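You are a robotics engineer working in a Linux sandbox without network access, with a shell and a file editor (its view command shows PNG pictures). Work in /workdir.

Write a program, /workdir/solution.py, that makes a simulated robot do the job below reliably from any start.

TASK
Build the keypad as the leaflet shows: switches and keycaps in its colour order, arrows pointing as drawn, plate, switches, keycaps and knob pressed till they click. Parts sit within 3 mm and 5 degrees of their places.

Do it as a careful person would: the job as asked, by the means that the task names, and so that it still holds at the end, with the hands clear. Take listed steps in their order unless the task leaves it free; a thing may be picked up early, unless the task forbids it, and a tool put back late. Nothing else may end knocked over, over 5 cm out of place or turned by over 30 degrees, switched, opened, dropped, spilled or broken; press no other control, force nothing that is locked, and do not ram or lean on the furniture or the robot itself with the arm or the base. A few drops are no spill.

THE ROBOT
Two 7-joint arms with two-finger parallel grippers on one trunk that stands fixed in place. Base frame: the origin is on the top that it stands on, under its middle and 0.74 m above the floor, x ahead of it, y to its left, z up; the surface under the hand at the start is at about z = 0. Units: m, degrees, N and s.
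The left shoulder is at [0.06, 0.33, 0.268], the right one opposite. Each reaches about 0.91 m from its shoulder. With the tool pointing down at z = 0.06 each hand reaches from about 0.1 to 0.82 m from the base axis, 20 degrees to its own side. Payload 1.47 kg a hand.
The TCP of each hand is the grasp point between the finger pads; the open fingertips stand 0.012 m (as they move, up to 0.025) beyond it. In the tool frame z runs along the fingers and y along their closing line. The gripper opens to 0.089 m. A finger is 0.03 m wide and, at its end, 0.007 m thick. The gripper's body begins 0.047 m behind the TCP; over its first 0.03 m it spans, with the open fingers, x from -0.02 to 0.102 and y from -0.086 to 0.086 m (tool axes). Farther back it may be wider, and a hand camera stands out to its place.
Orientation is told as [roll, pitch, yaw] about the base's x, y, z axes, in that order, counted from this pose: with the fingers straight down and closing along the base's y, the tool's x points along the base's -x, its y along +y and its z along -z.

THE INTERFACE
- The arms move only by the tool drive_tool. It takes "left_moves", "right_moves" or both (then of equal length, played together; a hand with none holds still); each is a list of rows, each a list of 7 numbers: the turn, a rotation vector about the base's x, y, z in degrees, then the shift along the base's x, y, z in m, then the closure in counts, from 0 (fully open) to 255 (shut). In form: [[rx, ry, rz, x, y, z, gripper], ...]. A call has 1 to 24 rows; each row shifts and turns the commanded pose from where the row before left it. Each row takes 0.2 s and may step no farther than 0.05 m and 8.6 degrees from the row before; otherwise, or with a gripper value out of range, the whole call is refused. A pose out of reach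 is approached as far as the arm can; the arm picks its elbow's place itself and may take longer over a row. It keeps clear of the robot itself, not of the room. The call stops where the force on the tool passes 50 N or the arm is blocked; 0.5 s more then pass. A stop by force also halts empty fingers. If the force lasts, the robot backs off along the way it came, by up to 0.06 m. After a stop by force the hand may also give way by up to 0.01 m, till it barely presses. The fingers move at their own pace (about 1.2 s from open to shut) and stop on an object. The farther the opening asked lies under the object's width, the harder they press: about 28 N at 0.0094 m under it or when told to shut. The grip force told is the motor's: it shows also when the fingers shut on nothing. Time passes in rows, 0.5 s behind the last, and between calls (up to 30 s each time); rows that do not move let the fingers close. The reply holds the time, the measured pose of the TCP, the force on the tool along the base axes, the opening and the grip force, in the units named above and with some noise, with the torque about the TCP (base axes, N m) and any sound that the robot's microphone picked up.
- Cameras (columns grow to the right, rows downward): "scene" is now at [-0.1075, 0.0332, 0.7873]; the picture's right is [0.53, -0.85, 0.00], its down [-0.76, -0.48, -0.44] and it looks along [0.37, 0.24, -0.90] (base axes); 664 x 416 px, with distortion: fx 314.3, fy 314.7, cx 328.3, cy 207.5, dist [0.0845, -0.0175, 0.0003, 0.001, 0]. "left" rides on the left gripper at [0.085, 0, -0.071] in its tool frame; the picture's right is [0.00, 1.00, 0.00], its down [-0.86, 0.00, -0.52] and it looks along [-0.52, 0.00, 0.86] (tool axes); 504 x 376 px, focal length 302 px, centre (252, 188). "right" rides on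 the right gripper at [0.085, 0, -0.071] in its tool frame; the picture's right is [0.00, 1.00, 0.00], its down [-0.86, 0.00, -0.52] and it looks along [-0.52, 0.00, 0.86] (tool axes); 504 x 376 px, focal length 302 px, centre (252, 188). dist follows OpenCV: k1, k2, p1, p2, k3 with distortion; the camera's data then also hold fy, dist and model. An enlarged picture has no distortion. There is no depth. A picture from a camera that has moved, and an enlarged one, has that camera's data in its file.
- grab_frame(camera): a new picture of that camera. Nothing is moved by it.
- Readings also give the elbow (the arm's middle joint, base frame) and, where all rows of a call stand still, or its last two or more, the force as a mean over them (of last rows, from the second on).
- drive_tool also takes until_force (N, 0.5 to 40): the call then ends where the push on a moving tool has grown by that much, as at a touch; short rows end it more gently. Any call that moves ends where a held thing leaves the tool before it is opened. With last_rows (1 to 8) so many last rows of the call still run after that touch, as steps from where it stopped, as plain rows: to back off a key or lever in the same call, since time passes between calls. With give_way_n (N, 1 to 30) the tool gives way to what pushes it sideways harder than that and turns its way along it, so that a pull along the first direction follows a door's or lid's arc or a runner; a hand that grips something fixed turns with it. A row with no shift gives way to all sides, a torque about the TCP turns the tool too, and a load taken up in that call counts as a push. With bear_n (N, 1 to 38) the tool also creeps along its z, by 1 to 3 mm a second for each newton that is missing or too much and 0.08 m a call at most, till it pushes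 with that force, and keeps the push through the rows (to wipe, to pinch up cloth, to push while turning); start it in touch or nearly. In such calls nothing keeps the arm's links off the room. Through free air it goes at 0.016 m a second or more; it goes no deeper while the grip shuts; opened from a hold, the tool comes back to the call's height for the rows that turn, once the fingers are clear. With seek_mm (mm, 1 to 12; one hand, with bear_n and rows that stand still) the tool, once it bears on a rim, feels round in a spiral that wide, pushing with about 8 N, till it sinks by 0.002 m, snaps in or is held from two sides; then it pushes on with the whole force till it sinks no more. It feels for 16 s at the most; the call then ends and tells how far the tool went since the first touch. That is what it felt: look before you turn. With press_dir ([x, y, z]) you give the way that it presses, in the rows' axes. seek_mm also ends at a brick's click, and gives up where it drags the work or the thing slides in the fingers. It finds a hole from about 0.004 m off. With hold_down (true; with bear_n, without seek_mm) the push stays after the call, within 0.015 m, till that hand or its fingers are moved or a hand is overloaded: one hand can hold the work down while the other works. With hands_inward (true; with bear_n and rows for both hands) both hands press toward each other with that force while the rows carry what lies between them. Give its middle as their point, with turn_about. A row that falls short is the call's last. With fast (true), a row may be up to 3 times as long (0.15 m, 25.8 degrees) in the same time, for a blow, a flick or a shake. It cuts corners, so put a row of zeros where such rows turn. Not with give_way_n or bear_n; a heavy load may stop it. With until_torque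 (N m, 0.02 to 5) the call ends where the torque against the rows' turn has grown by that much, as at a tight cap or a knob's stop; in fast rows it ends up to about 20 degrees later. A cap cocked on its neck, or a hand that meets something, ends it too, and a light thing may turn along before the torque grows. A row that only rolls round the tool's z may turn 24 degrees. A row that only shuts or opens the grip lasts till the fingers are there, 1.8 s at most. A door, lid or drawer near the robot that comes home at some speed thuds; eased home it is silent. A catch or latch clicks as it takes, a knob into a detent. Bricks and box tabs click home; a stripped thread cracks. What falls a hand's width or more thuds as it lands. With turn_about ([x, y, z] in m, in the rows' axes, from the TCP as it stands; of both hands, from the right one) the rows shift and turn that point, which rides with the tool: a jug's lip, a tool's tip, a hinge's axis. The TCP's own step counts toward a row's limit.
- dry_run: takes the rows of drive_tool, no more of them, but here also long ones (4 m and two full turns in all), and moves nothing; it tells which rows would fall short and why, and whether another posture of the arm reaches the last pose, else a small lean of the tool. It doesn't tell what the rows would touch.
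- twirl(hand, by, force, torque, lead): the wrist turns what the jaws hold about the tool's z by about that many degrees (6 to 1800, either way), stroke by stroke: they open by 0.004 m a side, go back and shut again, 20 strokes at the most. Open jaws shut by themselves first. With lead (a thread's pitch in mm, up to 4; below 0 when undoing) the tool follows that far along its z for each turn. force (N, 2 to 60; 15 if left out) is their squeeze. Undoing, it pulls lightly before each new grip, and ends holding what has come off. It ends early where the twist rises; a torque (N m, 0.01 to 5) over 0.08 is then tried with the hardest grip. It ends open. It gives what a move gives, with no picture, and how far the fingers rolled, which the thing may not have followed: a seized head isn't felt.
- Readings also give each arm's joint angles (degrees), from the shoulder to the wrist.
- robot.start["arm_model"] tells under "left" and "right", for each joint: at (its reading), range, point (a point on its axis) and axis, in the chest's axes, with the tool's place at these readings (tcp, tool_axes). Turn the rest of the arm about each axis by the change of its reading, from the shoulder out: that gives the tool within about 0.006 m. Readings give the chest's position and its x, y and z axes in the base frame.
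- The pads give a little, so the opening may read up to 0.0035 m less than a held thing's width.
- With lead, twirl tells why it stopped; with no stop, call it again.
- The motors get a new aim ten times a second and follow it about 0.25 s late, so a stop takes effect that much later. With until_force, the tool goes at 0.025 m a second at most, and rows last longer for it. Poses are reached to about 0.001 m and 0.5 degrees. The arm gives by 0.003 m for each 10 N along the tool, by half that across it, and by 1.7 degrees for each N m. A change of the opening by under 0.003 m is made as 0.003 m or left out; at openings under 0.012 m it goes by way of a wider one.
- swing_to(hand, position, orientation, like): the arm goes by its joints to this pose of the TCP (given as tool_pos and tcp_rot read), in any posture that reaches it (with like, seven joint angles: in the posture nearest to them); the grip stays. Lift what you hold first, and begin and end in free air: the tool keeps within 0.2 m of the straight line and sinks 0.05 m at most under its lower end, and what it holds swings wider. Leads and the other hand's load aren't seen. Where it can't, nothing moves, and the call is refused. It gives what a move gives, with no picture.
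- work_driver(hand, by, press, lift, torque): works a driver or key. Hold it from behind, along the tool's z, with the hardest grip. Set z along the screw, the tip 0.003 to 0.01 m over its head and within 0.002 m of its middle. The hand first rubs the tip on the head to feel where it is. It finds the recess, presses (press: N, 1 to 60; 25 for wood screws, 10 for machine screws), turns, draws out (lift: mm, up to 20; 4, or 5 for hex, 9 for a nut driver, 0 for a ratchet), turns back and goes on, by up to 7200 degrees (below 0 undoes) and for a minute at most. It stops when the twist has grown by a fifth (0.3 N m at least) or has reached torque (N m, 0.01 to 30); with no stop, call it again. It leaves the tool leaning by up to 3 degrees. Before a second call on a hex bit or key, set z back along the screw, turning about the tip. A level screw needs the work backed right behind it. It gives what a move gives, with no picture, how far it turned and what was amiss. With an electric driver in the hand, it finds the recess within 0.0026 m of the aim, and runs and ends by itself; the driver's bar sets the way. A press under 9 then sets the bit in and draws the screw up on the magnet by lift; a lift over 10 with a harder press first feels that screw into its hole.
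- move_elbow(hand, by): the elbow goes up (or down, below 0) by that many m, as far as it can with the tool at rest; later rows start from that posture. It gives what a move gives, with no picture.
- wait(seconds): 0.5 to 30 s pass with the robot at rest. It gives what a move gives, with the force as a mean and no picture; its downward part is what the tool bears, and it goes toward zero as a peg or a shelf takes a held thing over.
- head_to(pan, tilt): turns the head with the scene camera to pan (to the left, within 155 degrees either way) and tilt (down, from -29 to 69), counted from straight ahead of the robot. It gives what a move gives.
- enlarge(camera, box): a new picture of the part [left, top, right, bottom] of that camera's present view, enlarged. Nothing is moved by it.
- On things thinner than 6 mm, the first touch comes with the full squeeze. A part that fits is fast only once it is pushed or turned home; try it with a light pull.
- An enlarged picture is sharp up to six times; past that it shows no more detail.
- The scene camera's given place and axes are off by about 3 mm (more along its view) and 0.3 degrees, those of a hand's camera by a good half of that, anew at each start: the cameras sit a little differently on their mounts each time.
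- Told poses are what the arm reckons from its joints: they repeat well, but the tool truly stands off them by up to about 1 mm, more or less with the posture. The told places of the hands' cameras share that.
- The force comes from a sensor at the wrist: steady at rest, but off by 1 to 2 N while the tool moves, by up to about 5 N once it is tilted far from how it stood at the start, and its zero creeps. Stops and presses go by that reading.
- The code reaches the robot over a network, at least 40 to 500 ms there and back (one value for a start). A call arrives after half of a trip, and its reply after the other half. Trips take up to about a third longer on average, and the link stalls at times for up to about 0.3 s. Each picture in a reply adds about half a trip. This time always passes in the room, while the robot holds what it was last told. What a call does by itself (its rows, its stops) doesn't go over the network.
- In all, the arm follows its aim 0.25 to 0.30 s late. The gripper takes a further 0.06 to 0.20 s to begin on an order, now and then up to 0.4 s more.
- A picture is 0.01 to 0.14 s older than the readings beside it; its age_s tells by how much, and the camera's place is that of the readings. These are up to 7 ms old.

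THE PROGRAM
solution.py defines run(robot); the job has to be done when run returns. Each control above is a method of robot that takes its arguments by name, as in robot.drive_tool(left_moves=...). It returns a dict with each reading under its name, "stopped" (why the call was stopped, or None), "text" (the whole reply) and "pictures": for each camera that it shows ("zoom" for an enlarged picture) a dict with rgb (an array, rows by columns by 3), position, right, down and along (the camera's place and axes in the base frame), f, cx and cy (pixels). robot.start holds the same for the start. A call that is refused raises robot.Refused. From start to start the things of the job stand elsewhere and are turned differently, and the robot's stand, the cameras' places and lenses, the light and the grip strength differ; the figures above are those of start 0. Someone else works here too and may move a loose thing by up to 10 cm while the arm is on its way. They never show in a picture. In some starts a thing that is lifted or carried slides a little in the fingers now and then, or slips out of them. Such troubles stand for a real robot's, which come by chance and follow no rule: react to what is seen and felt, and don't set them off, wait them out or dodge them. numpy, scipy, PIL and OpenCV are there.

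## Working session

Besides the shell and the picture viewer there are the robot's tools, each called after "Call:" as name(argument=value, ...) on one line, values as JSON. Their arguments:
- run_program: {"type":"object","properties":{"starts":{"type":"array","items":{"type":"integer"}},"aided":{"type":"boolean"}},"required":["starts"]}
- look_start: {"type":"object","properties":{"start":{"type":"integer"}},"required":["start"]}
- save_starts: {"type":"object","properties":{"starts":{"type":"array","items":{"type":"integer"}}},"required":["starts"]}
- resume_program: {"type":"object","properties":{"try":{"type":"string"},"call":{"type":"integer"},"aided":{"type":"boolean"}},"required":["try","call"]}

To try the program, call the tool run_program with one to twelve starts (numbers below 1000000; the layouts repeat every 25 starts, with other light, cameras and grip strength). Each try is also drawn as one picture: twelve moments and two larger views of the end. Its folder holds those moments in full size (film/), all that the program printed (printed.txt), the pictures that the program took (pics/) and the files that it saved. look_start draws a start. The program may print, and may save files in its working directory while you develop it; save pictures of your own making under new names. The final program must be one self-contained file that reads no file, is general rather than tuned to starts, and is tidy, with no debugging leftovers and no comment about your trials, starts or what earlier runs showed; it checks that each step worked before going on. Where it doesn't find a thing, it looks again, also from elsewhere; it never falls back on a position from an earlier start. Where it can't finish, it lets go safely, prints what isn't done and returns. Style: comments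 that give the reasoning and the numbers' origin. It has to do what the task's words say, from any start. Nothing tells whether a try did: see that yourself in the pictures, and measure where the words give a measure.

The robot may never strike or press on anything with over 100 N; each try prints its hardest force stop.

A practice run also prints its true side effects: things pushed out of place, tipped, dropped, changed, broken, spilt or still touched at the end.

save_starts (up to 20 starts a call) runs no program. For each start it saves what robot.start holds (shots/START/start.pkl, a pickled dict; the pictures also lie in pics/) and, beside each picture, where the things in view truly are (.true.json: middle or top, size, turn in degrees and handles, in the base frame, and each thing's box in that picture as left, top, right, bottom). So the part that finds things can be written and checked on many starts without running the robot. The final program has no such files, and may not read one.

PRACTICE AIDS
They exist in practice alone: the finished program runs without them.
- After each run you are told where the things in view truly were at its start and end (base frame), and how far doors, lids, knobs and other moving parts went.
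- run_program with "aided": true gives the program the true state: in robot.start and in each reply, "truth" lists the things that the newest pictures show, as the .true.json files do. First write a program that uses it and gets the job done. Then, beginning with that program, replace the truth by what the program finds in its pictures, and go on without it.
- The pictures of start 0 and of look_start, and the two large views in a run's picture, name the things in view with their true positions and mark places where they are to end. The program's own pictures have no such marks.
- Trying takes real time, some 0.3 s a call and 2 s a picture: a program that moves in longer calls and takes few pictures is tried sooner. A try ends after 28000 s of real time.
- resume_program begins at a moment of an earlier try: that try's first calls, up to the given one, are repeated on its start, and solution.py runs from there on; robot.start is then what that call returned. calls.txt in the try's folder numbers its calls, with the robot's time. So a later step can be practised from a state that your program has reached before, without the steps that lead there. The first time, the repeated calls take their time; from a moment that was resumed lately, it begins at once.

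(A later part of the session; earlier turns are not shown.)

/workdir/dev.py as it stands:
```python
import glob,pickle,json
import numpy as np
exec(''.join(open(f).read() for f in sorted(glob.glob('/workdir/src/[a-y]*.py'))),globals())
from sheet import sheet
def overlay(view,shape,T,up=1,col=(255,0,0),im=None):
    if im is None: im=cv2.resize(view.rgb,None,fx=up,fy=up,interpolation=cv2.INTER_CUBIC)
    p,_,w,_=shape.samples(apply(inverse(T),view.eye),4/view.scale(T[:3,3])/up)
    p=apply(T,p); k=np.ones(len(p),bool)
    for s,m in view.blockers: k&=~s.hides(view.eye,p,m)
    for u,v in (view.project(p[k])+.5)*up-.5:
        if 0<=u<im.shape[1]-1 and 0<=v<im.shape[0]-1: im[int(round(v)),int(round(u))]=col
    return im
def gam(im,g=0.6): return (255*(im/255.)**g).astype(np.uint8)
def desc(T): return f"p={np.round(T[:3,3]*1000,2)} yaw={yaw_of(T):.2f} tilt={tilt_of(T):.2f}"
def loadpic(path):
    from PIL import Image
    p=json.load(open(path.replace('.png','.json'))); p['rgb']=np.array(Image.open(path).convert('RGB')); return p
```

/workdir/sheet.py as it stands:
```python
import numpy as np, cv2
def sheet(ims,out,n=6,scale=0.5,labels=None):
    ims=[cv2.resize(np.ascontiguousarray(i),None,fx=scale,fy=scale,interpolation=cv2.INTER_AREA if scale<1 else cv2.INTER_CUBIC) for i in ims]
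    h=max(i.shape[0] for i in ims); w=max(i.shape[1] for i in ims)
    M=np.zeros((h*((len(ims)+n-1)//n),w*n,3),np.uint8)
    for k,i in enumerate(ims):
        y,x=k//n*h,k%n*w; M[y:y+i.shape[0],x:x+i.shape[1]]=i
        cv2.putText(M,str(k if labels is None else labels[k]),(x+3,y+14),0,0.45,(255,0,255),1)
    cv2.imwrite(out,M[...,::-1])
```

Call:
run_program(starts=[0,1,2,3,4,5,6,7,8,9,10,11], aided=true)

```text
start 0: the program ran to its end; ended at 25 s after 27 calls; force stops 0; side effects: none; picture: runs/021_start0/film.png
truly, at the start (base frame, m): keypad case middle [0.371, 0.168, 0.01], turned 180.0 degrees; keypad board middle [0.193, 0.045, 0.019], turned 38.0 degrees; switch plate middle [0.315, 0.027, 0.017], turned -92.0 degrees; red key switch middle [0.225, 0.275, 0.008], turned 83.0 degrees; blue key switch middle [0.149, 0.145, 0.008], turned 142.0 degrees; brown key switch middle [0.181, 0.222, 0.008], turned 28.0 degrees; yellow key switch middle [0.252, 0.2, 0.008], turned -101.0 degrees; green keycap middle [0.305, 0.419, 0.012], turned -76.0 degrees; orange keycap middle [0.29, 0.528, 0.006], turned 170.0 degrees; purple keycap middle [0.049, 0.205, 0.006], turned 142.0 degrees; teal keycap middle [0.253, 0.156, 0.006], turned -74.0 degrees; volume knob middle [0.36, 0.294, 0.008], turned -83.0 degrees; plate holder middle [0.315, 0.027, 0.007], turned -92.0 degrees; leaflet middle [0.555, 0.22, 0.133], turned -89.0 degrees; switch holder middle [0.244, 0.406, 0.003], turned -82.0 degrees; scrap tray middle [0.31, -0.14, 0.013], turned -90.0 degrees
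truly, at the end (base frame, m): keypad case middle [0.371, 0.168, 0.01], turned 180.0 degrees; keypad board middle [0.193, 0.045, 0.019], turned 38.0 degrees; switch plate middle [0.315, 0.027, 0.017], turned -92.0 degrees; red key switch middle [0.225, 0.275, 0.008], turned 83.0 degrees; blue key switch middle [0.149, 0.145, 0.008], turned 142.0 degrees; brown key switch middle [0.181, 0.222, 0.008], turned 28.0 degrees; yellow key switch middle [0.252, 0.2, 0.008], turned -101.0 degrees; green keycap middle [0.305, 0.419, 0.012], turned -76.0 degrees; orange keycap middle [0.29, 0.528, 0.006], turned 170.0 degrees; purple keycap middle [0.049, 0.205, 0.006], turned 142.0 degrees; teal keycap middle [0.253, 0.156, 0.006], turned -74.0 degrees; volume knob middle [0.36, 0.294, 0.008], turned -83.0 degrees; plate holder middle [0.315, 0.027, 0.007], turned -92.0 degrees; clear dome middle [0.345, -0.453, 0.026], turned -90.0 degrees; camera parts holder middle [0.28, -0.495, 0.003], turned -90.0 degrees; scrap tray middle [0.31, -0.14, 0.013], turned -90.0 degrees

start 1: the program ran to its end; ended at 30 s after 29 calls; force stops 0; side effects: none; picture: runs/021_start1/film.png
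truly, at the start (base frame, m): keypad case middle [0.269, 0.158, 0.01], turned 30.0 degrees; keypad board middle [0.174, -0.058, 0.015], turned -38.0 degrees; switch plate middle [0.3, 0.001, 0.017], turned -86.0 degrees; blue key switch middle [0.369, 0.322, 0.014], turned 151.0 degrees; yellow key switch middle [0.366, 0.147, 0.008], turned 79.0 degrees; orange keycap middle [0.443, 0.032, 0.006], turned -84.0 degrees; purple keycap middle [0.374, 0.415, 0.006], turned 151.0 degrees; teal keycap middle [0.417, 0.152, 0.006], turned -161.0 degrees; volume knob middle [0.157, 0.169, 0.008], turned 171.0 degrees; plate holder middle [0.3, 0.001, 0.007], turned -86.0 degrees; leaflet middle [0.599, 0.17, 0.133], turned -90.0 degrees; switch holder middle [0.327, 0.301, 0.003], turned -93.0 degrees; scrap tray middle [0.36, -0.19, 0.013], turned -90.0 degrees; phone case pack middle [0.798, -0.034, 0.248], turned -90.0 degrees; new lens middle [0.25, -0.23, 0.012], turned -90.0 degrees
truly, at the end (base frame, m): keypad case middle [0.269, 0.158, 0.01], turned 30.0 degrees; keypad board middle [0.174, -0.058, 0.015], turned -38.0 degrees; switch plate middle [0.3, 0.001, 0.017], turned -86.0 degrees; red key switch middle [0.294, 0.48, 0.008], turned -170.0 degrees; blue key switch middle [0.369, 0.322, 0.014], turned 151.0 degrees; yellow key switch middle [0.366, 0.147, 0.008], turned 79.0 degrees; green keycap middle [0.274, 0.427, 0.006], turned 119.0 degrees; orange keycap middle [0.443, 0.032, 0.006], turned -84.0 degrees; purple keycap middle [0.374, 0.415, 0.006], turned 151.0 degrees; teal keycap middle [0.417, 0.152, 0.006], turned -161.0 degrees; volume knob middle [0.157, 0.169, 0.008], turned 171.0 degrees; plate holder middle [0.3, 0.001, 0.007],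 turned -86.0 degrees; clear dome middle [0.395, -0.503, 0.026], turned -90.0 degrees; camera parts holder middle [0.33, -0.545, 0.003], turned -90.0 degrees; leaflet middle [0.599, 0.17, 0.133], turned -90.0 degrees; switch holder middle [0.327, 0.301, 0.003], turned -93.0 degrees

start 2: the program ran to its end; ended at 28 s after 27 calls; force stops 0; side effects: none; picture: runs/021_start2/film.png
truly, at the start (base frame, m): keypad case middle [0.203, 0.164, 0.01], turned 5.0 degrees; keypad board middle [0.112, -0.052, 0.017], turned -121.0 degrees; switch plate middle [0.217, 0.027, 0.017], turned -96.0 degrees; red key switch middle [0.372, 0.222, 0.008], turned 153.0 degrees; blue key switch middle [0.325, 0.253, 0.008], turned -65.0 degrees; brown key switch middle [0.345, 0.421, 0.014], turned 9.0 degrees; green keycap middle [0.332, 0.33, 0.012], turned 116.0 degrees; orange keycap middle [0.058, 0.13, 0.006], turned 57.0 degrees; purple keycap middle [0.306, 0.149, 0.006], turned 79.0 degrees; teal keycap middle [0.277, 0.472, 0.006], turned 95.0 degrees; volume knob middle [0.107, 0.203, 0.008], turned -78.0 degrees; phone case pack middle [0.698, -0.034, 0.248], turned -90.0 degrees; leaflet middle [0.499, 0.188, 0.133], turned -90.0 degrees; earphone pack middle [0.687, -0.187, 0.248], turned -90.0 degrees; switch holder middle [0.248, 0.359, 0.003], turned -88.0 degrees; plate holder middle [0.217, 0.027, 0.007], turned -96.0 degrees
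truly, at the end (base frame, m): keypad case middle [0.203, 0.164, 0.01], turned 5.0 degrees; keypad board middle [0.112, -0.052, 0.017], turned -121.0 degrees; switch plate middle [0.217, 0.027, 0.017], turned -96.0 degrees; red key switch middle [0.372, 0.222, 0.008], turned 153.0 degrees; blue key switch middle [0.325, 0.253, 0.008], turned -65.0 degrees; brown key switch middle [0.345, 0.421, 0.014], turned 9.0 degrees; yellow key switch middle [0.259, 0.396, 0.014], turned -66.0 degrees; green keycap middle [0.332, 0.33, 0.012], turned 116.0 degrees; orange keycap middle [0.058, 0.13, 0.006], turned 57.0 degrees; purple keycap middle [0.306, 0.149, 0.006], turned 79.0 degrees; teal keycap middle [0.277, 0.472, 0.006], turned 95.0 degrees; volume knob middle [0.107, 0.203, 0.008], turned -78.0 degrees; plate holder middle [0.217, 0.027, 0.007], turned -96.0 degrees; leaflet middle [0.499, 0.188, 0.133], turned -90.0 degrees; clear dome middle [0.295, -0.503, 0.026], turned -90.0 degrees; leaflet middle [0.499, -0.4, 0.133], turned -90.0 degrees

start 3: the program ran to its end; ended at 26 s after 27 calls; force stops 0; side effects: none; picture: runs/021_start3/film.png
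truly, at the start (base frame, m): keypad case middle [0.268, 0.229, 0.01], turned -77.0 degrees; keypad board middle [0.38, 0.143, 0.014], turned 23.0 degrees; switch plate middle [0.27, 0.04, 0.017], turned -90.0 degrees; red key switch middle [0.168, 0.212, 0.008], turned -166.0 degrees; blue key switch middle [0.375, 0.363, 0.014], turned 176.0 degrees; brown key switch middle [0.073, 0.248, 0.008], turned 38.0 degrees; yellow key switch middle [0.119, 0.184, 0.008], turned 141.0 degrees; green keycap middle [0.394, 0.4, 0.008], turned 15.0 degrees; orange keycap middle [0.401, 0.282, 0.006], turned 88.0 degrees; volume knob middle [0.151, 0.258, 0.008], turned -22.0 degrees; phone case pack middle [0.748, 0.016, 0.248], turned -90.0 degrees; leaflet middle [0.551, 0.23, 0.133], turned -91.0 degrees; earphone pack middle [0.738, -0.137, 0.248], turned -90.0 degrees; switch holder middle [0.272, 0.384, 0.003], turned -91.0 degrees; plate holder middle [0.27, 0.04, 0.007], turned -90.0 degrees; scrap tray middle [0.31, -0.14, 0.013], turned -90.0 degrees
truly, at the end (base frame, m): keypad case middle [0.268, 0.229, 0.01], turned -77.0 degrees; keypad board middle [0.38, 0.143, 0.014], turned 23.0 degrees; switch plate middle [0.27, 0.04, 0.017], turned -90.0 degrees; red key switch middle [0.168, 0.212, 0.008], turned -166.0 degrees; blue key switch middle [0.375, 0.363, 0.014], turned 176.0 degrees; brown key switch middle [0.073, 0.248, 0.008], turned 38.0 degrees; yellow key switch middle [0.119, 0.184, 0.008], turned 141.0 degrees; green keycap middle [0.394, 0.4, 0.008], turned 15.0 degrees; orange keycap middle [0.401, 0.282, 0.006], turned 88.0 degrees; purple keycap middle [0.29, 0.517, 0.006], turned 5.0 degrees; volume knob middle [0.151, 0.258, 0.008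], turned -22.0 degrees; plate holder middle [0.27, 0.04, 0.007], turned -90.0 degrees; clear dome middle [0.345, -0.453, 0.026], turned -90.0 degrees; camera parts holder middle [0.28, -0.495, 0.003], turned -90.0 degrees; scrap tray middle [0.31, -0.14, 0.013], turned -90.0 degrees; leaflet middle [0.551, 0.23, 0.133], turned -91.0 degrees

start 4: the program ran to its end; ended at 29 s after 29 calls; force stops 0; side effects: none; picture: runs/021_start4/film.png
truly, at the start (base frame, m): keypad case middle [0.311, 0.211, 0.01], turned 51.0 degrees; keypad board middle [0.151, -0.026, 0.015], turned -162.0 degrees; switch plate middle [0.286, 0.036, 0.017], turned -96.0 degrees; red key switch middle [0.103, 0.238, 0.008], turned 94.0 degrees; blue key switch middle [0.406, 0.254, 0.008], turned 127.0 degrees; brown key switch middle [0.198, 0.266, 0.008], turned -129.0 degrees; orange keycap middle [0.408, 0.488, 0.006], turned 25.0 degrees; teal keycap middle [0.366, 0.328, 0.012], turned -63.0 degrees; volume knob middle [0.199, 0.186, 0.008], turned 11.0 degrees; phone case pack middle [0.748, 0.016, 0.248], turned -90.0 degrees; leaflet middle [0.543, 0.234, 0.133], turned -92.0 degrees; earphone pack middle [0.738, -0.137, 0.248], turned -90.0 degrees; plate holder middle [0.286, 0.036, 0.007], turned -96.0 degrees; switch holder middle [0.27, 0.387, 0.003], turned -90.0 degrees; scrap tray middle [0.31, -0.14, 0.013], turned -90.0 degrees; leaflet middle [0.549, -0.35, 0.133], turned -90.0 degrees
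truly, at the end (base frame, m): keypad case middle [0.311, 0.211, 0.01], turned 51.0 degrees; keypad board middle [0.151, -0.026, 0.015], turned -162.0 degrees; switch plate middle [0.286, 0.036, 0.017], turned -96.0 degrees; red key switch middle [0.103, 0.238, 0.008], turned 94.0 degrees; blue key switch middle [0.406, 0.254, 0.008], turned 127.0 degrees; brown key switch middle [0.198, 0.266, 0.008], turned -129.0 degrees; green keycap middle [0.303, 0.511, 0.006], turned 175.0 degrees; orange keycap middle [0.408, 0.488, 0.006], turned 25.0 degrees; purple keycap middle [0.301, 0.38, 0.012], turned 91.0 degrees; teal keycap middle [0.366, 0.328, 0.012], turned -63.0 degrees; volume knob middle [0.199, 0.186, 0.008], turned 11.0 degrees; plate holder middle [0.286, 0.036, 0.007], turned -96.0 degrees; clear dome middle [0.345, -0.453, 0.026], turned -90.0 degrees; camera parts holder middle [0.28, -0.495, 0.003], turned -90.0 degrees; scrap tray middle [0.31, -0.14, 0.013], turned -90.0 degrees; leaflet middle [0.543, 0.234, 0.133], turned -92.0 degrees

start 5: the program ran to its end; ended at 29 s after 28 calls; force stops 0; side effects: none; picture: runs/021_start5/film.png
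truly, at the start (base frame, m): keypad case middle [0.298, 0.159, 0.01], turned 1.0 degrees; keypad board middle [0.15, -0.001, 0.019], turned -64.0 degrees; switch plate middle [0.261, -0.026, 0.017], turned -83.0 degrees; red key switch middle [0.325, 0.224, 0.014], turned 169.0 degrees; blue key switch middle [0.419, 0.21, 0.008], turned 121.0 degrees; brown key switch middle [0.284, 0.278, 0.014], turned -179.0 degrees; yellow key switch middle [0.204, 0.101, 0.008], turned -56.0 degrees; green keycap middle [0.059, 0.243, 0.006], turned 120.0 degrees; orange keycap middle [0.197, 0.17, 0.006], turned 134.0 degrees; purple keycap middle [0.387, 0.102, 0.006], turned 172.0 degrees; volume knob middle [0.442, -0.125, 0.008], turned -58.0 degrees; leaflet middle [0.55, 0.124, 0.133], turned -90.0 degrees; phone case pack middle [0.748, -0.084, 0.248], turned -90.0 degrees; plate holder middle [0.261, -0.026, 0.007], turned -83.0 degrees; earphone pack middle [0.737, -0.237, 0.248], turned -90.0 degrees; switch holder middle [0.27, 0.287, 0.003], turned -90.0 degrees
truly, at the end (base frame, m): keypad case middle [0.298, 0.159, 0.01], turned 1.0 degrees; keypad board middle [0.15, -0.001, 0.019], turned -64.0 degrees; switch plate middle [0.261, -0.026, 0.017], turned -83.0 degrees; red key switch middle [0.325, 0.224, 0.014], turned 169.0 degrees; blue key switch middle [0.419, 0.21, 0.008], turned 121.0 degrees; brown key switch middle [0.284, 0.278, 0.014], turned -179.0 degrees; yellow key switch middle [0.204, 0.101, 0.008], turned -56.0 degrees; green keycap middle [0.059, 0.243, 0.006], turned 120.0 degrees; orange keycap middle [0.197, 0.17, 0.006], turned 134.0 degrees; purple keycap middle [0.387, 0.102, 0.006], turned 172.0 degrees; teal keycap middle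 [0.218, 0.408, 0.006], turned 173.0 degrees; volume knob middle [0.442, -0.125, 0.008], turned -58.0 degrees; plate holder middle [0.261, -0.026, 0.007], turned -83.0 degrees; clear dome middle [0.345, -0.553, 0.026], turned -90.0 degrees; leaflet middle [0.55, 0.124, 0.133], turned -90.0 degrees; camera parts holder middle [0.28, -0.595, 0.003], turned -90.0 degrees

start 6: the program ran to its end; ended at 28 s after 27 calls; force stops 0; side effects: none; picture: runs/021_start6/film.png
truly, at the start (base frame, m): keypad case middle [0.307, 0.144, 0.01], turned 26.0 degrees; keypad board middle [0.193, 0.291, 0.016], turned -91.0 degrees; switch plate middle [0.22, -0.01, 0.017], turned -90.0 degrees; red key switch middle [0.315, 0.238, 0.008], turned 158.0 degrees; brown key switch middle [0.307, 0.461, 0.008], turned 121.0 degrees; yellow key switch middle [0.072, 0.159, 0.008], turned -42.0 degrees; green keycap middle [0.238, 0.285, 0.012], turned 13.0 degrees; purple keycap middle [0.202, 0.186, 0.006], turned 0.0 degrees; teal keycap middle [0.117, 0.233, 0.006], turned -111.0 degrees; volume knob middle [0.093, 0.102, 0.008], turned -86.0 degrees; leaflet middle [0.5, 0.187, 0.133], turned -88.0 degrees; phone case pack middle [0.698, -0.034, 0.248], turned -90.0 degrees; card reader pack middle [0.695, 0.12, 0.488], turned -90.0 degrees; holder pack middle [0.7, -0.034, 0.488], turned -90.0 degrees; phone case pack middle [0.703, 0.273, 0.488], turned -90.0 degrees; earphone pack middle [0.687, -0.187, 0.248], turned -90.0 degrees
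truly, at the end (base frame, m): keypad case middle [0.307, 0.144, 0.01], turned 26.0 degrees; keypad board middle [0.193, 0.291, 0.016], turned -91.0 degrees; switch plate middle [0.22, -0.01, 0.017], turned -90.0 degrees; red key switch middle [0.315, 0.238, 0.008], turned 158.0 degrees; blue key switch middle [0.259, 0.352, 0.014], turned 34.0 degrees; brown key switch middle [0.307, 0.461, 0.008], turned 121.0 degrees; yellow key switch middle [0.072, 0.159, 0.008], turned -42.0 degrees; green keycap middle [0.238, 0.285, 0.012], turned 13.0 degrees; orange keycap middle [0.222, 0.323, 0.012], turned 169.0 degrees; purple keycap middle [0.202, 0.186, 0.006], turned 0.0 degrees; teal keycap middle [0.117, 0.233, 0.006], turned -111.0 degrees; volume knob middle [0.093, 0.102, 0.008], turned -86.0 degrees; clear dome middle [0.295, -0.503, 0.026], turned -90.0 degrees; leaflet middle [0.5, 0.187, 0.133], turned -88.0 degrees; plate holder middle [0.22, -0.01, 0.007], turned -90.0 degrees; leaflet middle [0.499, -0.4, 0.133], turned -90.0 degrees

start 7: the program ran to its end; ended at 36 s after 28 calls; force stops 0; side effects: none; picture: runs/021_start7/film.png
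truly, at the start (base frame, m): keypad case middle [0.29, 0.224, 0.01], turned -85.0 degrees; keypad board middle [0.218, -0.041, 0.015], turned 92.0 degrees; switch plate middle [0.308, 0.042, 0.017], turned -97.0 degrees; red key switch middle [0.353, 0.231, 0.008], turned 94.0 degrees; blue key switch middle [0.396, 0.259, 0.008], turned 69.0 degrees; brown key switch middle [0.288, 0.433, 0.014], turned -118.0 degrees; yellow key switch middle [0.211, 0.267, 0.008], turned -152.0 degrees; green keycap middle [0.129, 0.252, 0.006], turned -30.0 degrees; purple keycap middle [0.105, 0.09, 0.006], turned 162.0 degrees; teal keycap middle [0.402, 0.194, 0.006], turned 91.0 degrees; volume knob middle [0.146, 0.116, 0.008], turned 115.0 degrees; plate holder middle [0.308, 0.042, 0.007], turned -97.0 degrees; leaflet middle [0.54, 0.226, 0.133], turned -90.0 degrees; switch holder middle [0.26, 0.411, 0.003], turned -76.0 degrees; scrap tray middle [0.31, -0.14, 0.013], turned -90.0 degrees; phone case pack middle [0.748, 0.016, 0.248], turned -90.0 degrees
truly, at the end (base frame, m): keypad case middle [0.29, 0.224, 0.01], turned -85.0 degrees; keypad board middle [0.218, -0.041, 0.015], turned 92.0 degrees; switch plate middle [0.308, 0.042, 0.017], turned -97.0 degrees; red key switch middle [0.353, 0.231, 0.008], turned 94.0 degrees; blue key switch middle [0.396, 0.259, 0.008], turned 69.0 degrees; brown key switch middle [0.288, 0.433, 0.014], turned -118.0 degrees; yellow key switch middle [0.211, 0.267, 0.008], turned -152.0 degrees; green keycap middle [0.129, 0.252, 0.006], turned -30.0 degrees; purple keycap middle [0.105, 0.09, 0.006], turned 162.0 degrees; teal keycap middle [0.402, 0.194, 0.006], turned 91.0 degrees; volume knob middle [0.146, 0.116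, 0.008], turned 115.0 degrees; plate holder middle [0.308, 0.042, 0.007], turned -97.0 degrees; clear dome middle [0.345, -0.453, 0.026], turned -90.0 degrees; camera parts holder middle [0.28, -0.495, 0.003], turned -90.0 degrees; leaflet middle [0.54, 0.226, 0.133], turned -90.0 degrees; scrap tray middle [0.31, -0.14, 0.013], turned -90.0 degrees

start 8: the program ran to its end; ended at 37 s after 29 calls; force stops 0; side effects: none; picture: runs/021_start8/film.png
truly, at the start (base frame, m): keypad case middle [0.359, 0.181, 0.01], turned -159.0 degrees; keypad board middle [0.238, 0.153, 0.01], turned -67.0 degrees; switch plate middle [0.328, 0.018, 0.017], turned -87.0 degrees; red key switch middle [0.185, -0.02, 0.008], turned 98.0 degrees; green keycap middle [0.122, 0.256, 0.006], turned -96.0 degrees; orange keycap middle [0.412, 0.304, 0.01], turned 21.0 degrees; purple keycap middle [0.2, 0.241, 0.006], turned -95.0 degrees; teal keycap middle [0.404, 0.375, 0.012], turned -106.0 degrees; volume knob middle [0.172, 0.06, 0.008], turned -92.0 degrees; leaflet middle [0.567, 0.134, 0.133], turned -90.0 degrees; plate holder middle [0.328, 0.018, 0.007], turned -87.0 degrees; switch holder middle [0.301, 0.375, 0.003], turned -93.0 degrees; phone case pack middle [0.798, -0.034, 0.248], turned -90.0 degrees; scrap tray middle [0.36, -0.19, 0.013], turned -90.0 degrees; earphone pack middle [0.787, -0.187, 0.248], turned -90.0 degrees; holder pack middle [0.8, -0.034, 0.488], turned -90.0 degrees
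truly, at the end (base frame, m): keypad case middle [0.359, 0.181, 0.01], turned -159.0 degrees; keypad board middle [0.238, 0.153, 0.01], turned -67.0 degrees; switch plate middle [0.328, 0.018, 0.017], turned -87.0 degrees; red key switch middle [0.185, -0.02, 0.008], turned 98.0 degrees; blue key switch middle [0.337, 0.437, 0.014], turned -159.0 degrees; brown key switch middle [0.28, 0.385, 0.014], turned 89.0 degrees; green keycap middle [0.122, 0.256, 0.006], turned -96.0 degrees; orange keycap middle [0.412, 0.304, 0.01], turned 21.0 degrees; purple keycap middle [0.2, 0.241, 0.006], turned -95.0 degrees; teal keycap middle [0.404, 0.375, 0.012], turned -106.0 degrees; volume knob middle [0.172, 0.06, 0.008], turned -92.0 degrees; plate holder middle [0.328, 0.018, 0.007], turned -87.0 degrees; clear dome middle [0.395, -0.503, 0.026], turned -90.0 degrees; camera parts holder middle [0.33, -0.545, 0.003], turned -90.0 degrees; leaflet middle [0.567, 0.134, 0.133], turned -90.0 degrees; scrap tray middle [0.36, -0.19, 0.013], turned -90.0 degrees

start 9: the program ran to its end; ended at 34 s after 28 calls; force stops 0; side effects: none; picture: runs/021_start9/film.png
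truly, at the start (base frame, m): keypad case middle [0.15, 0.261, 0.01], turned 89.0 degrees; keypad board middle [0.196, -0.148, 0.02], turned 28.0 degrees; switch plate middle [0.299, -0.101, 0.017], turned -97.0 degrees; red key switch middle [0.095, 0.099, 0.008], turned -120.0 degrees; blue key switch middle [0.268, 0.36, 0.008], turned -170.0 degrees; brown key switch middle [0.32, 0.264, 0.014], turned -65.0 degrees; yellow key switch middle [0.431, 0.077, 0.008], turned 64.0 degrees; green keycap middle [0.136, -0.052, 0.006], turned -161.0 degrees; orange keycap middle [0.373, 0.019, 0.006], turned 86.0 degrees; purple keycap middle [0.526, 0.352, 0.006], turned -40.0 degrees; teal keycap middle [0.382, 0.12, 0.006], turned -166.0 degrees; volume knob middle [0.14, 0.061, 0.008], turned 72.0 degrees; leaflet middle [0.596, 0.106, 0.133], turned -91.0 degrees; plate holder middle [0.299, -0.101, 0.007], turned -97.0 degrees; phone case pack middle [0.798, -0.134, 0.248], turned -90.0 degrees; switch holder middle [0.318, 0.239, 0.003], turned -91.0 degrees
truly, at the end (base frame, m): keypad case middle [0.15, 0.261, 0.01], turned 89.0 degrees; keypad board middle [0.196, -0.148, 0.02], turned 28.0 degrees; switch plate middle [0.299, -0.101, 0.017], turned -97.0 degrees; red key switch middle [0.095, 0.099, 0.008], turned -120.0 degrees; blue key switch middle [0.268, 0.36, 0.008], turned -170.0 degrees; brown key switch middle [0.32, 0.264, 0.014], turned -65.0 degrees; yellow key switch middle [0.431, 0.077, 0.008], turned 64.0 degrees; green keycap middle [0.136, -0.052, 0.006], turned -161.0 degrees; orange keycap middle [0.373, 0.019, 0.006], turned 86.0 degrees; purple keycap middle [0.526, 0.352, 0.006], turned -40.0 degrees; teal keycap middle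 [0.382, 0.12, 0.006], turned -166.0 degrees; volume knob middle [0.14, 0.061, 0.008], turned 72.0 degrees; plate holder middle [0.299, -0.101, 0.007], turned -97.0 degrees; switch holder middle [0.318, 0.239, 0.003], turned -91.0 degrees; clear dome middle [0.395, -0.603, 0.026], turned -90.0 degrees; leaflet middle [0.596, 0.106, 0.133], turned -91.0 degrees

start 10: the program ran to its end; ended at 38 s after 27 calls; force stops 0; side effects: none; picture: runs/021_start10/film.png
truly, at the start (base frame, m): keypad case middle [0.403, 0.169, 0.01], turned 179.0 degrees; keypad board middle [0.137, 0.205, 0.01], turned 17.0 degrees; switch plate middle [0.302, -0.031, 0.017], turned -90.0 degrees; red key switch middle [0.274, 0.13, 0.008], turned 57.0 degrees; blue key switch middle [0.145, 0.056, 0.008], turned -15.0 degrees; brown key switch middle [0.426, 0.337, 0.014], turned -155.0 degrees; yellow key switch middle [0.292, 0.181, 0.008], turned -38.0 degrees; green keycap middle [0.464, 0.273, 0.006], turned -2.0 degrees; orange keycap middle [0.431, 0.105, 0.006], turned 71.0 degrees; purple keycap middle [0.195, 0.264, 0.006], turned 162.0 degrees; teal keycap middle [0.15, 0.295, 0.006], turned -134.0 degrees; volume knob middle [0.297, 0.225, 0.008], turned 51.0 degrees; leaflet middle [0.593, 0.115, 0.133], turned -92.0 degrees; plate holder middle [0.302, -0.031, 0.007], turned -90.0 degrees; phone case pack middle [0.798, -0.034, 0.248], turned -90.0 degrees; scrap tray middle [0.36, -0.19, 0.013], turned -90.0 degrees
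truly, at the end (base frame, m): keypad case middle [0.403, 0.169, 0.01], turned 179.0 degrees; keypad board middle [0.137, 0.205, 0.01], turned 17.0 degrees; switch plate middle [0.302, -0.031, 0.017], turned -90.0 degrees; red key switch middle [0.274, 0.13, 0.008], turned 57.0 degrees; blue key switch middle [0.145, 0.056, 0.008], turned -15.0 degrees; brown key switch middle [0.426, 0.337, 0.014], turned -155.0 degrees; yellow key switch middle [0.292, 0.181, 0.008], turned -38.0 degrees; green keycap middle [0.464, 0.273, 0.006], turned -2.0 degrees; orange keycap middle [0.431, 0.105, 0.006], turned 71.0 degrees; purple keycap middle [0.195, 0.264, 0.006], turned 162.0 degrees; teal keycap middle [0.15, 0.295, 0.006], turned -134.0 degrees; volume knob middle [0.297, 0.225, 0.008], turned 51.0 degrees; plate holder middle [0.302, -0.031, 0.007], turned -90.0 degrees; clear dome middle [0.395, -0.503, 0.026], turned -90.0 degrees; camera parts holder middle [0.33, -0.545, 0.003], turned -90.0 degrees; leaflet middle [0.593, 0.115, 0.133], turned -92.0 degrees

start 11: the program ran to its end; ended at 31 s after 27 calls; force stops 0; side effects: none; picture: runs/021_start11/film.png
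truly, at the start (base frame, m): keypad case middle [0.323, 0.154, 0.01], turned -170.0 degrees; keypad board middle [0.195, 0.035, 0.013], turned -89.0 degrees; switch plate middle [0.321, -0.023, 0.017], turned -89.0 degrees; red key switch middle [0.47, 0.409, 0.008], turned -147.0 degrees; blue key switch middle [0.373, 0.247, 0.008], turned 162.0 degrees; brown key switch middle [0.228, 0.214, 0.008], turned 153.0 degrees; yellow key switch middle [0.139, 0.137, 0.008], turned 24.0 degrees; green keycap middle [0.2, 0.349, 0.009], turned 115.0 degrees; orange keycap middle [0.441, 0.163, 0.006], turned 76.0 degrees; purple keycap middle [0.161, 0.261, 0.006], turned -63.0 degrees; teal keycap middle [0.33, 0.305, 0.012], turned 28.0 degrees; volume knob middle [0.328, 0.233, 0.008], turned 93.0 degrees; leaflet middle [0.585, 0.099, 0.133], turned -89.0 degrees; switch holder middle [0.32, 0.337, 0.003], turned -90.0 degrees; plate holder middle [0.321, -0.023, 0.007], turned -89.0 degrees; scrap tray middle [0.36, -0.19, 0.013], turned -90.0 degrees
truly, at the end (base frame, m): keypad case middle [0.323, 0.154, 0.01], turned -170.0 degrees; keypad board middle [0.195, 0.035, 0.013], turned -89.0 degrees; switch plate middle [0.321, -0.023, 0.017], turned -89.0 degrees; red key switch middle [0.47, 0.409, 0.008], turned -147.0 degrees; blue key switch middle [0.373, 0.247, 0.008], turned 162.0 degrees; brown key switch middle [0.228, 0.214, 0.008], turned 153.0 degrees; yellow key switch middle [0.139, 0.137, 0.008], turned 24.0 degrees; green keycap middle [0.2, 0.349, 0.009], turned 115.0 degrees; orange keycap middle [0.441, 0.163, 0.006], turned 76.0 degrees; purple keycap middle [0.161, 0.261, 0.006], turned -63.0 degrees; teal keycap middle [0.33, 0.305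, 0.012], turned 28.0 degrees; volume knob middle [0.328, 0.233, 0.008], turned 93.0 degrees; plate holder middle [0.321, -0.023, 0.007], turned -89.0 degrees; clear dome middle [0.395, -0.503, 0.026], turned -90.0 degrees; camera parts holder middle [0.33, -0.545, 0.003], turned -90.0 degrees; leaflet middle [0.585, 0.099, 0.133], turned -89.0 degrees
```

```bash
cd /workdir
python3 - <<'E'
from dev import *
ims=[]
for s in (0,3,5,6):
    D=pickle.load(open(f'runs/021_start{s}/survey.pkl','rb')); ims+=[v['pic']['rgb'] for v in D['views']]
sheet(ims,'v/a.png',3,1)
E
cat runs/021_start5/log.txt
```

```text
True [-12.7, -47.0, 28.3, 144.1, -10.7, 83.3, 98.5]
[8.7, -41.0, 13.3, 143.3, -21.0, 87.5, 111.0] [ 0.3     0.0003  0.1    -0.0005  0.0004 -0.0003]
0.9635280535629462 [ 8.415e+01  5.000e-02 -6.950e+01]
True [72.1, -95.8, -47.2, 141.9, -34.3, 97.5, -41.6]
[19.4, -50.2, -31.1, 144.8, 7.6, 81.8, -92.6] [ 1.001e-01 -1.714e-01  2.029e-01  4.000e-04  1.000e-04  9.000e-04]
0.9657709745012338 [ 8.413e+01  7.000e-02 -6.947e+01]
True [36.9, -39.8, -2.0, 147.9, 28.4, 56.3, -67.5]
[36.9, -39.8, -2.0, 147.9, 28.4, 56.3, -67.5] [ 0.2    -0.1716  0.1027 -0.0008 -0.0003 -0.0002]
0.9619318982232445 [ 8.414e+01  5.000e-02 -6.946e+01]
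```

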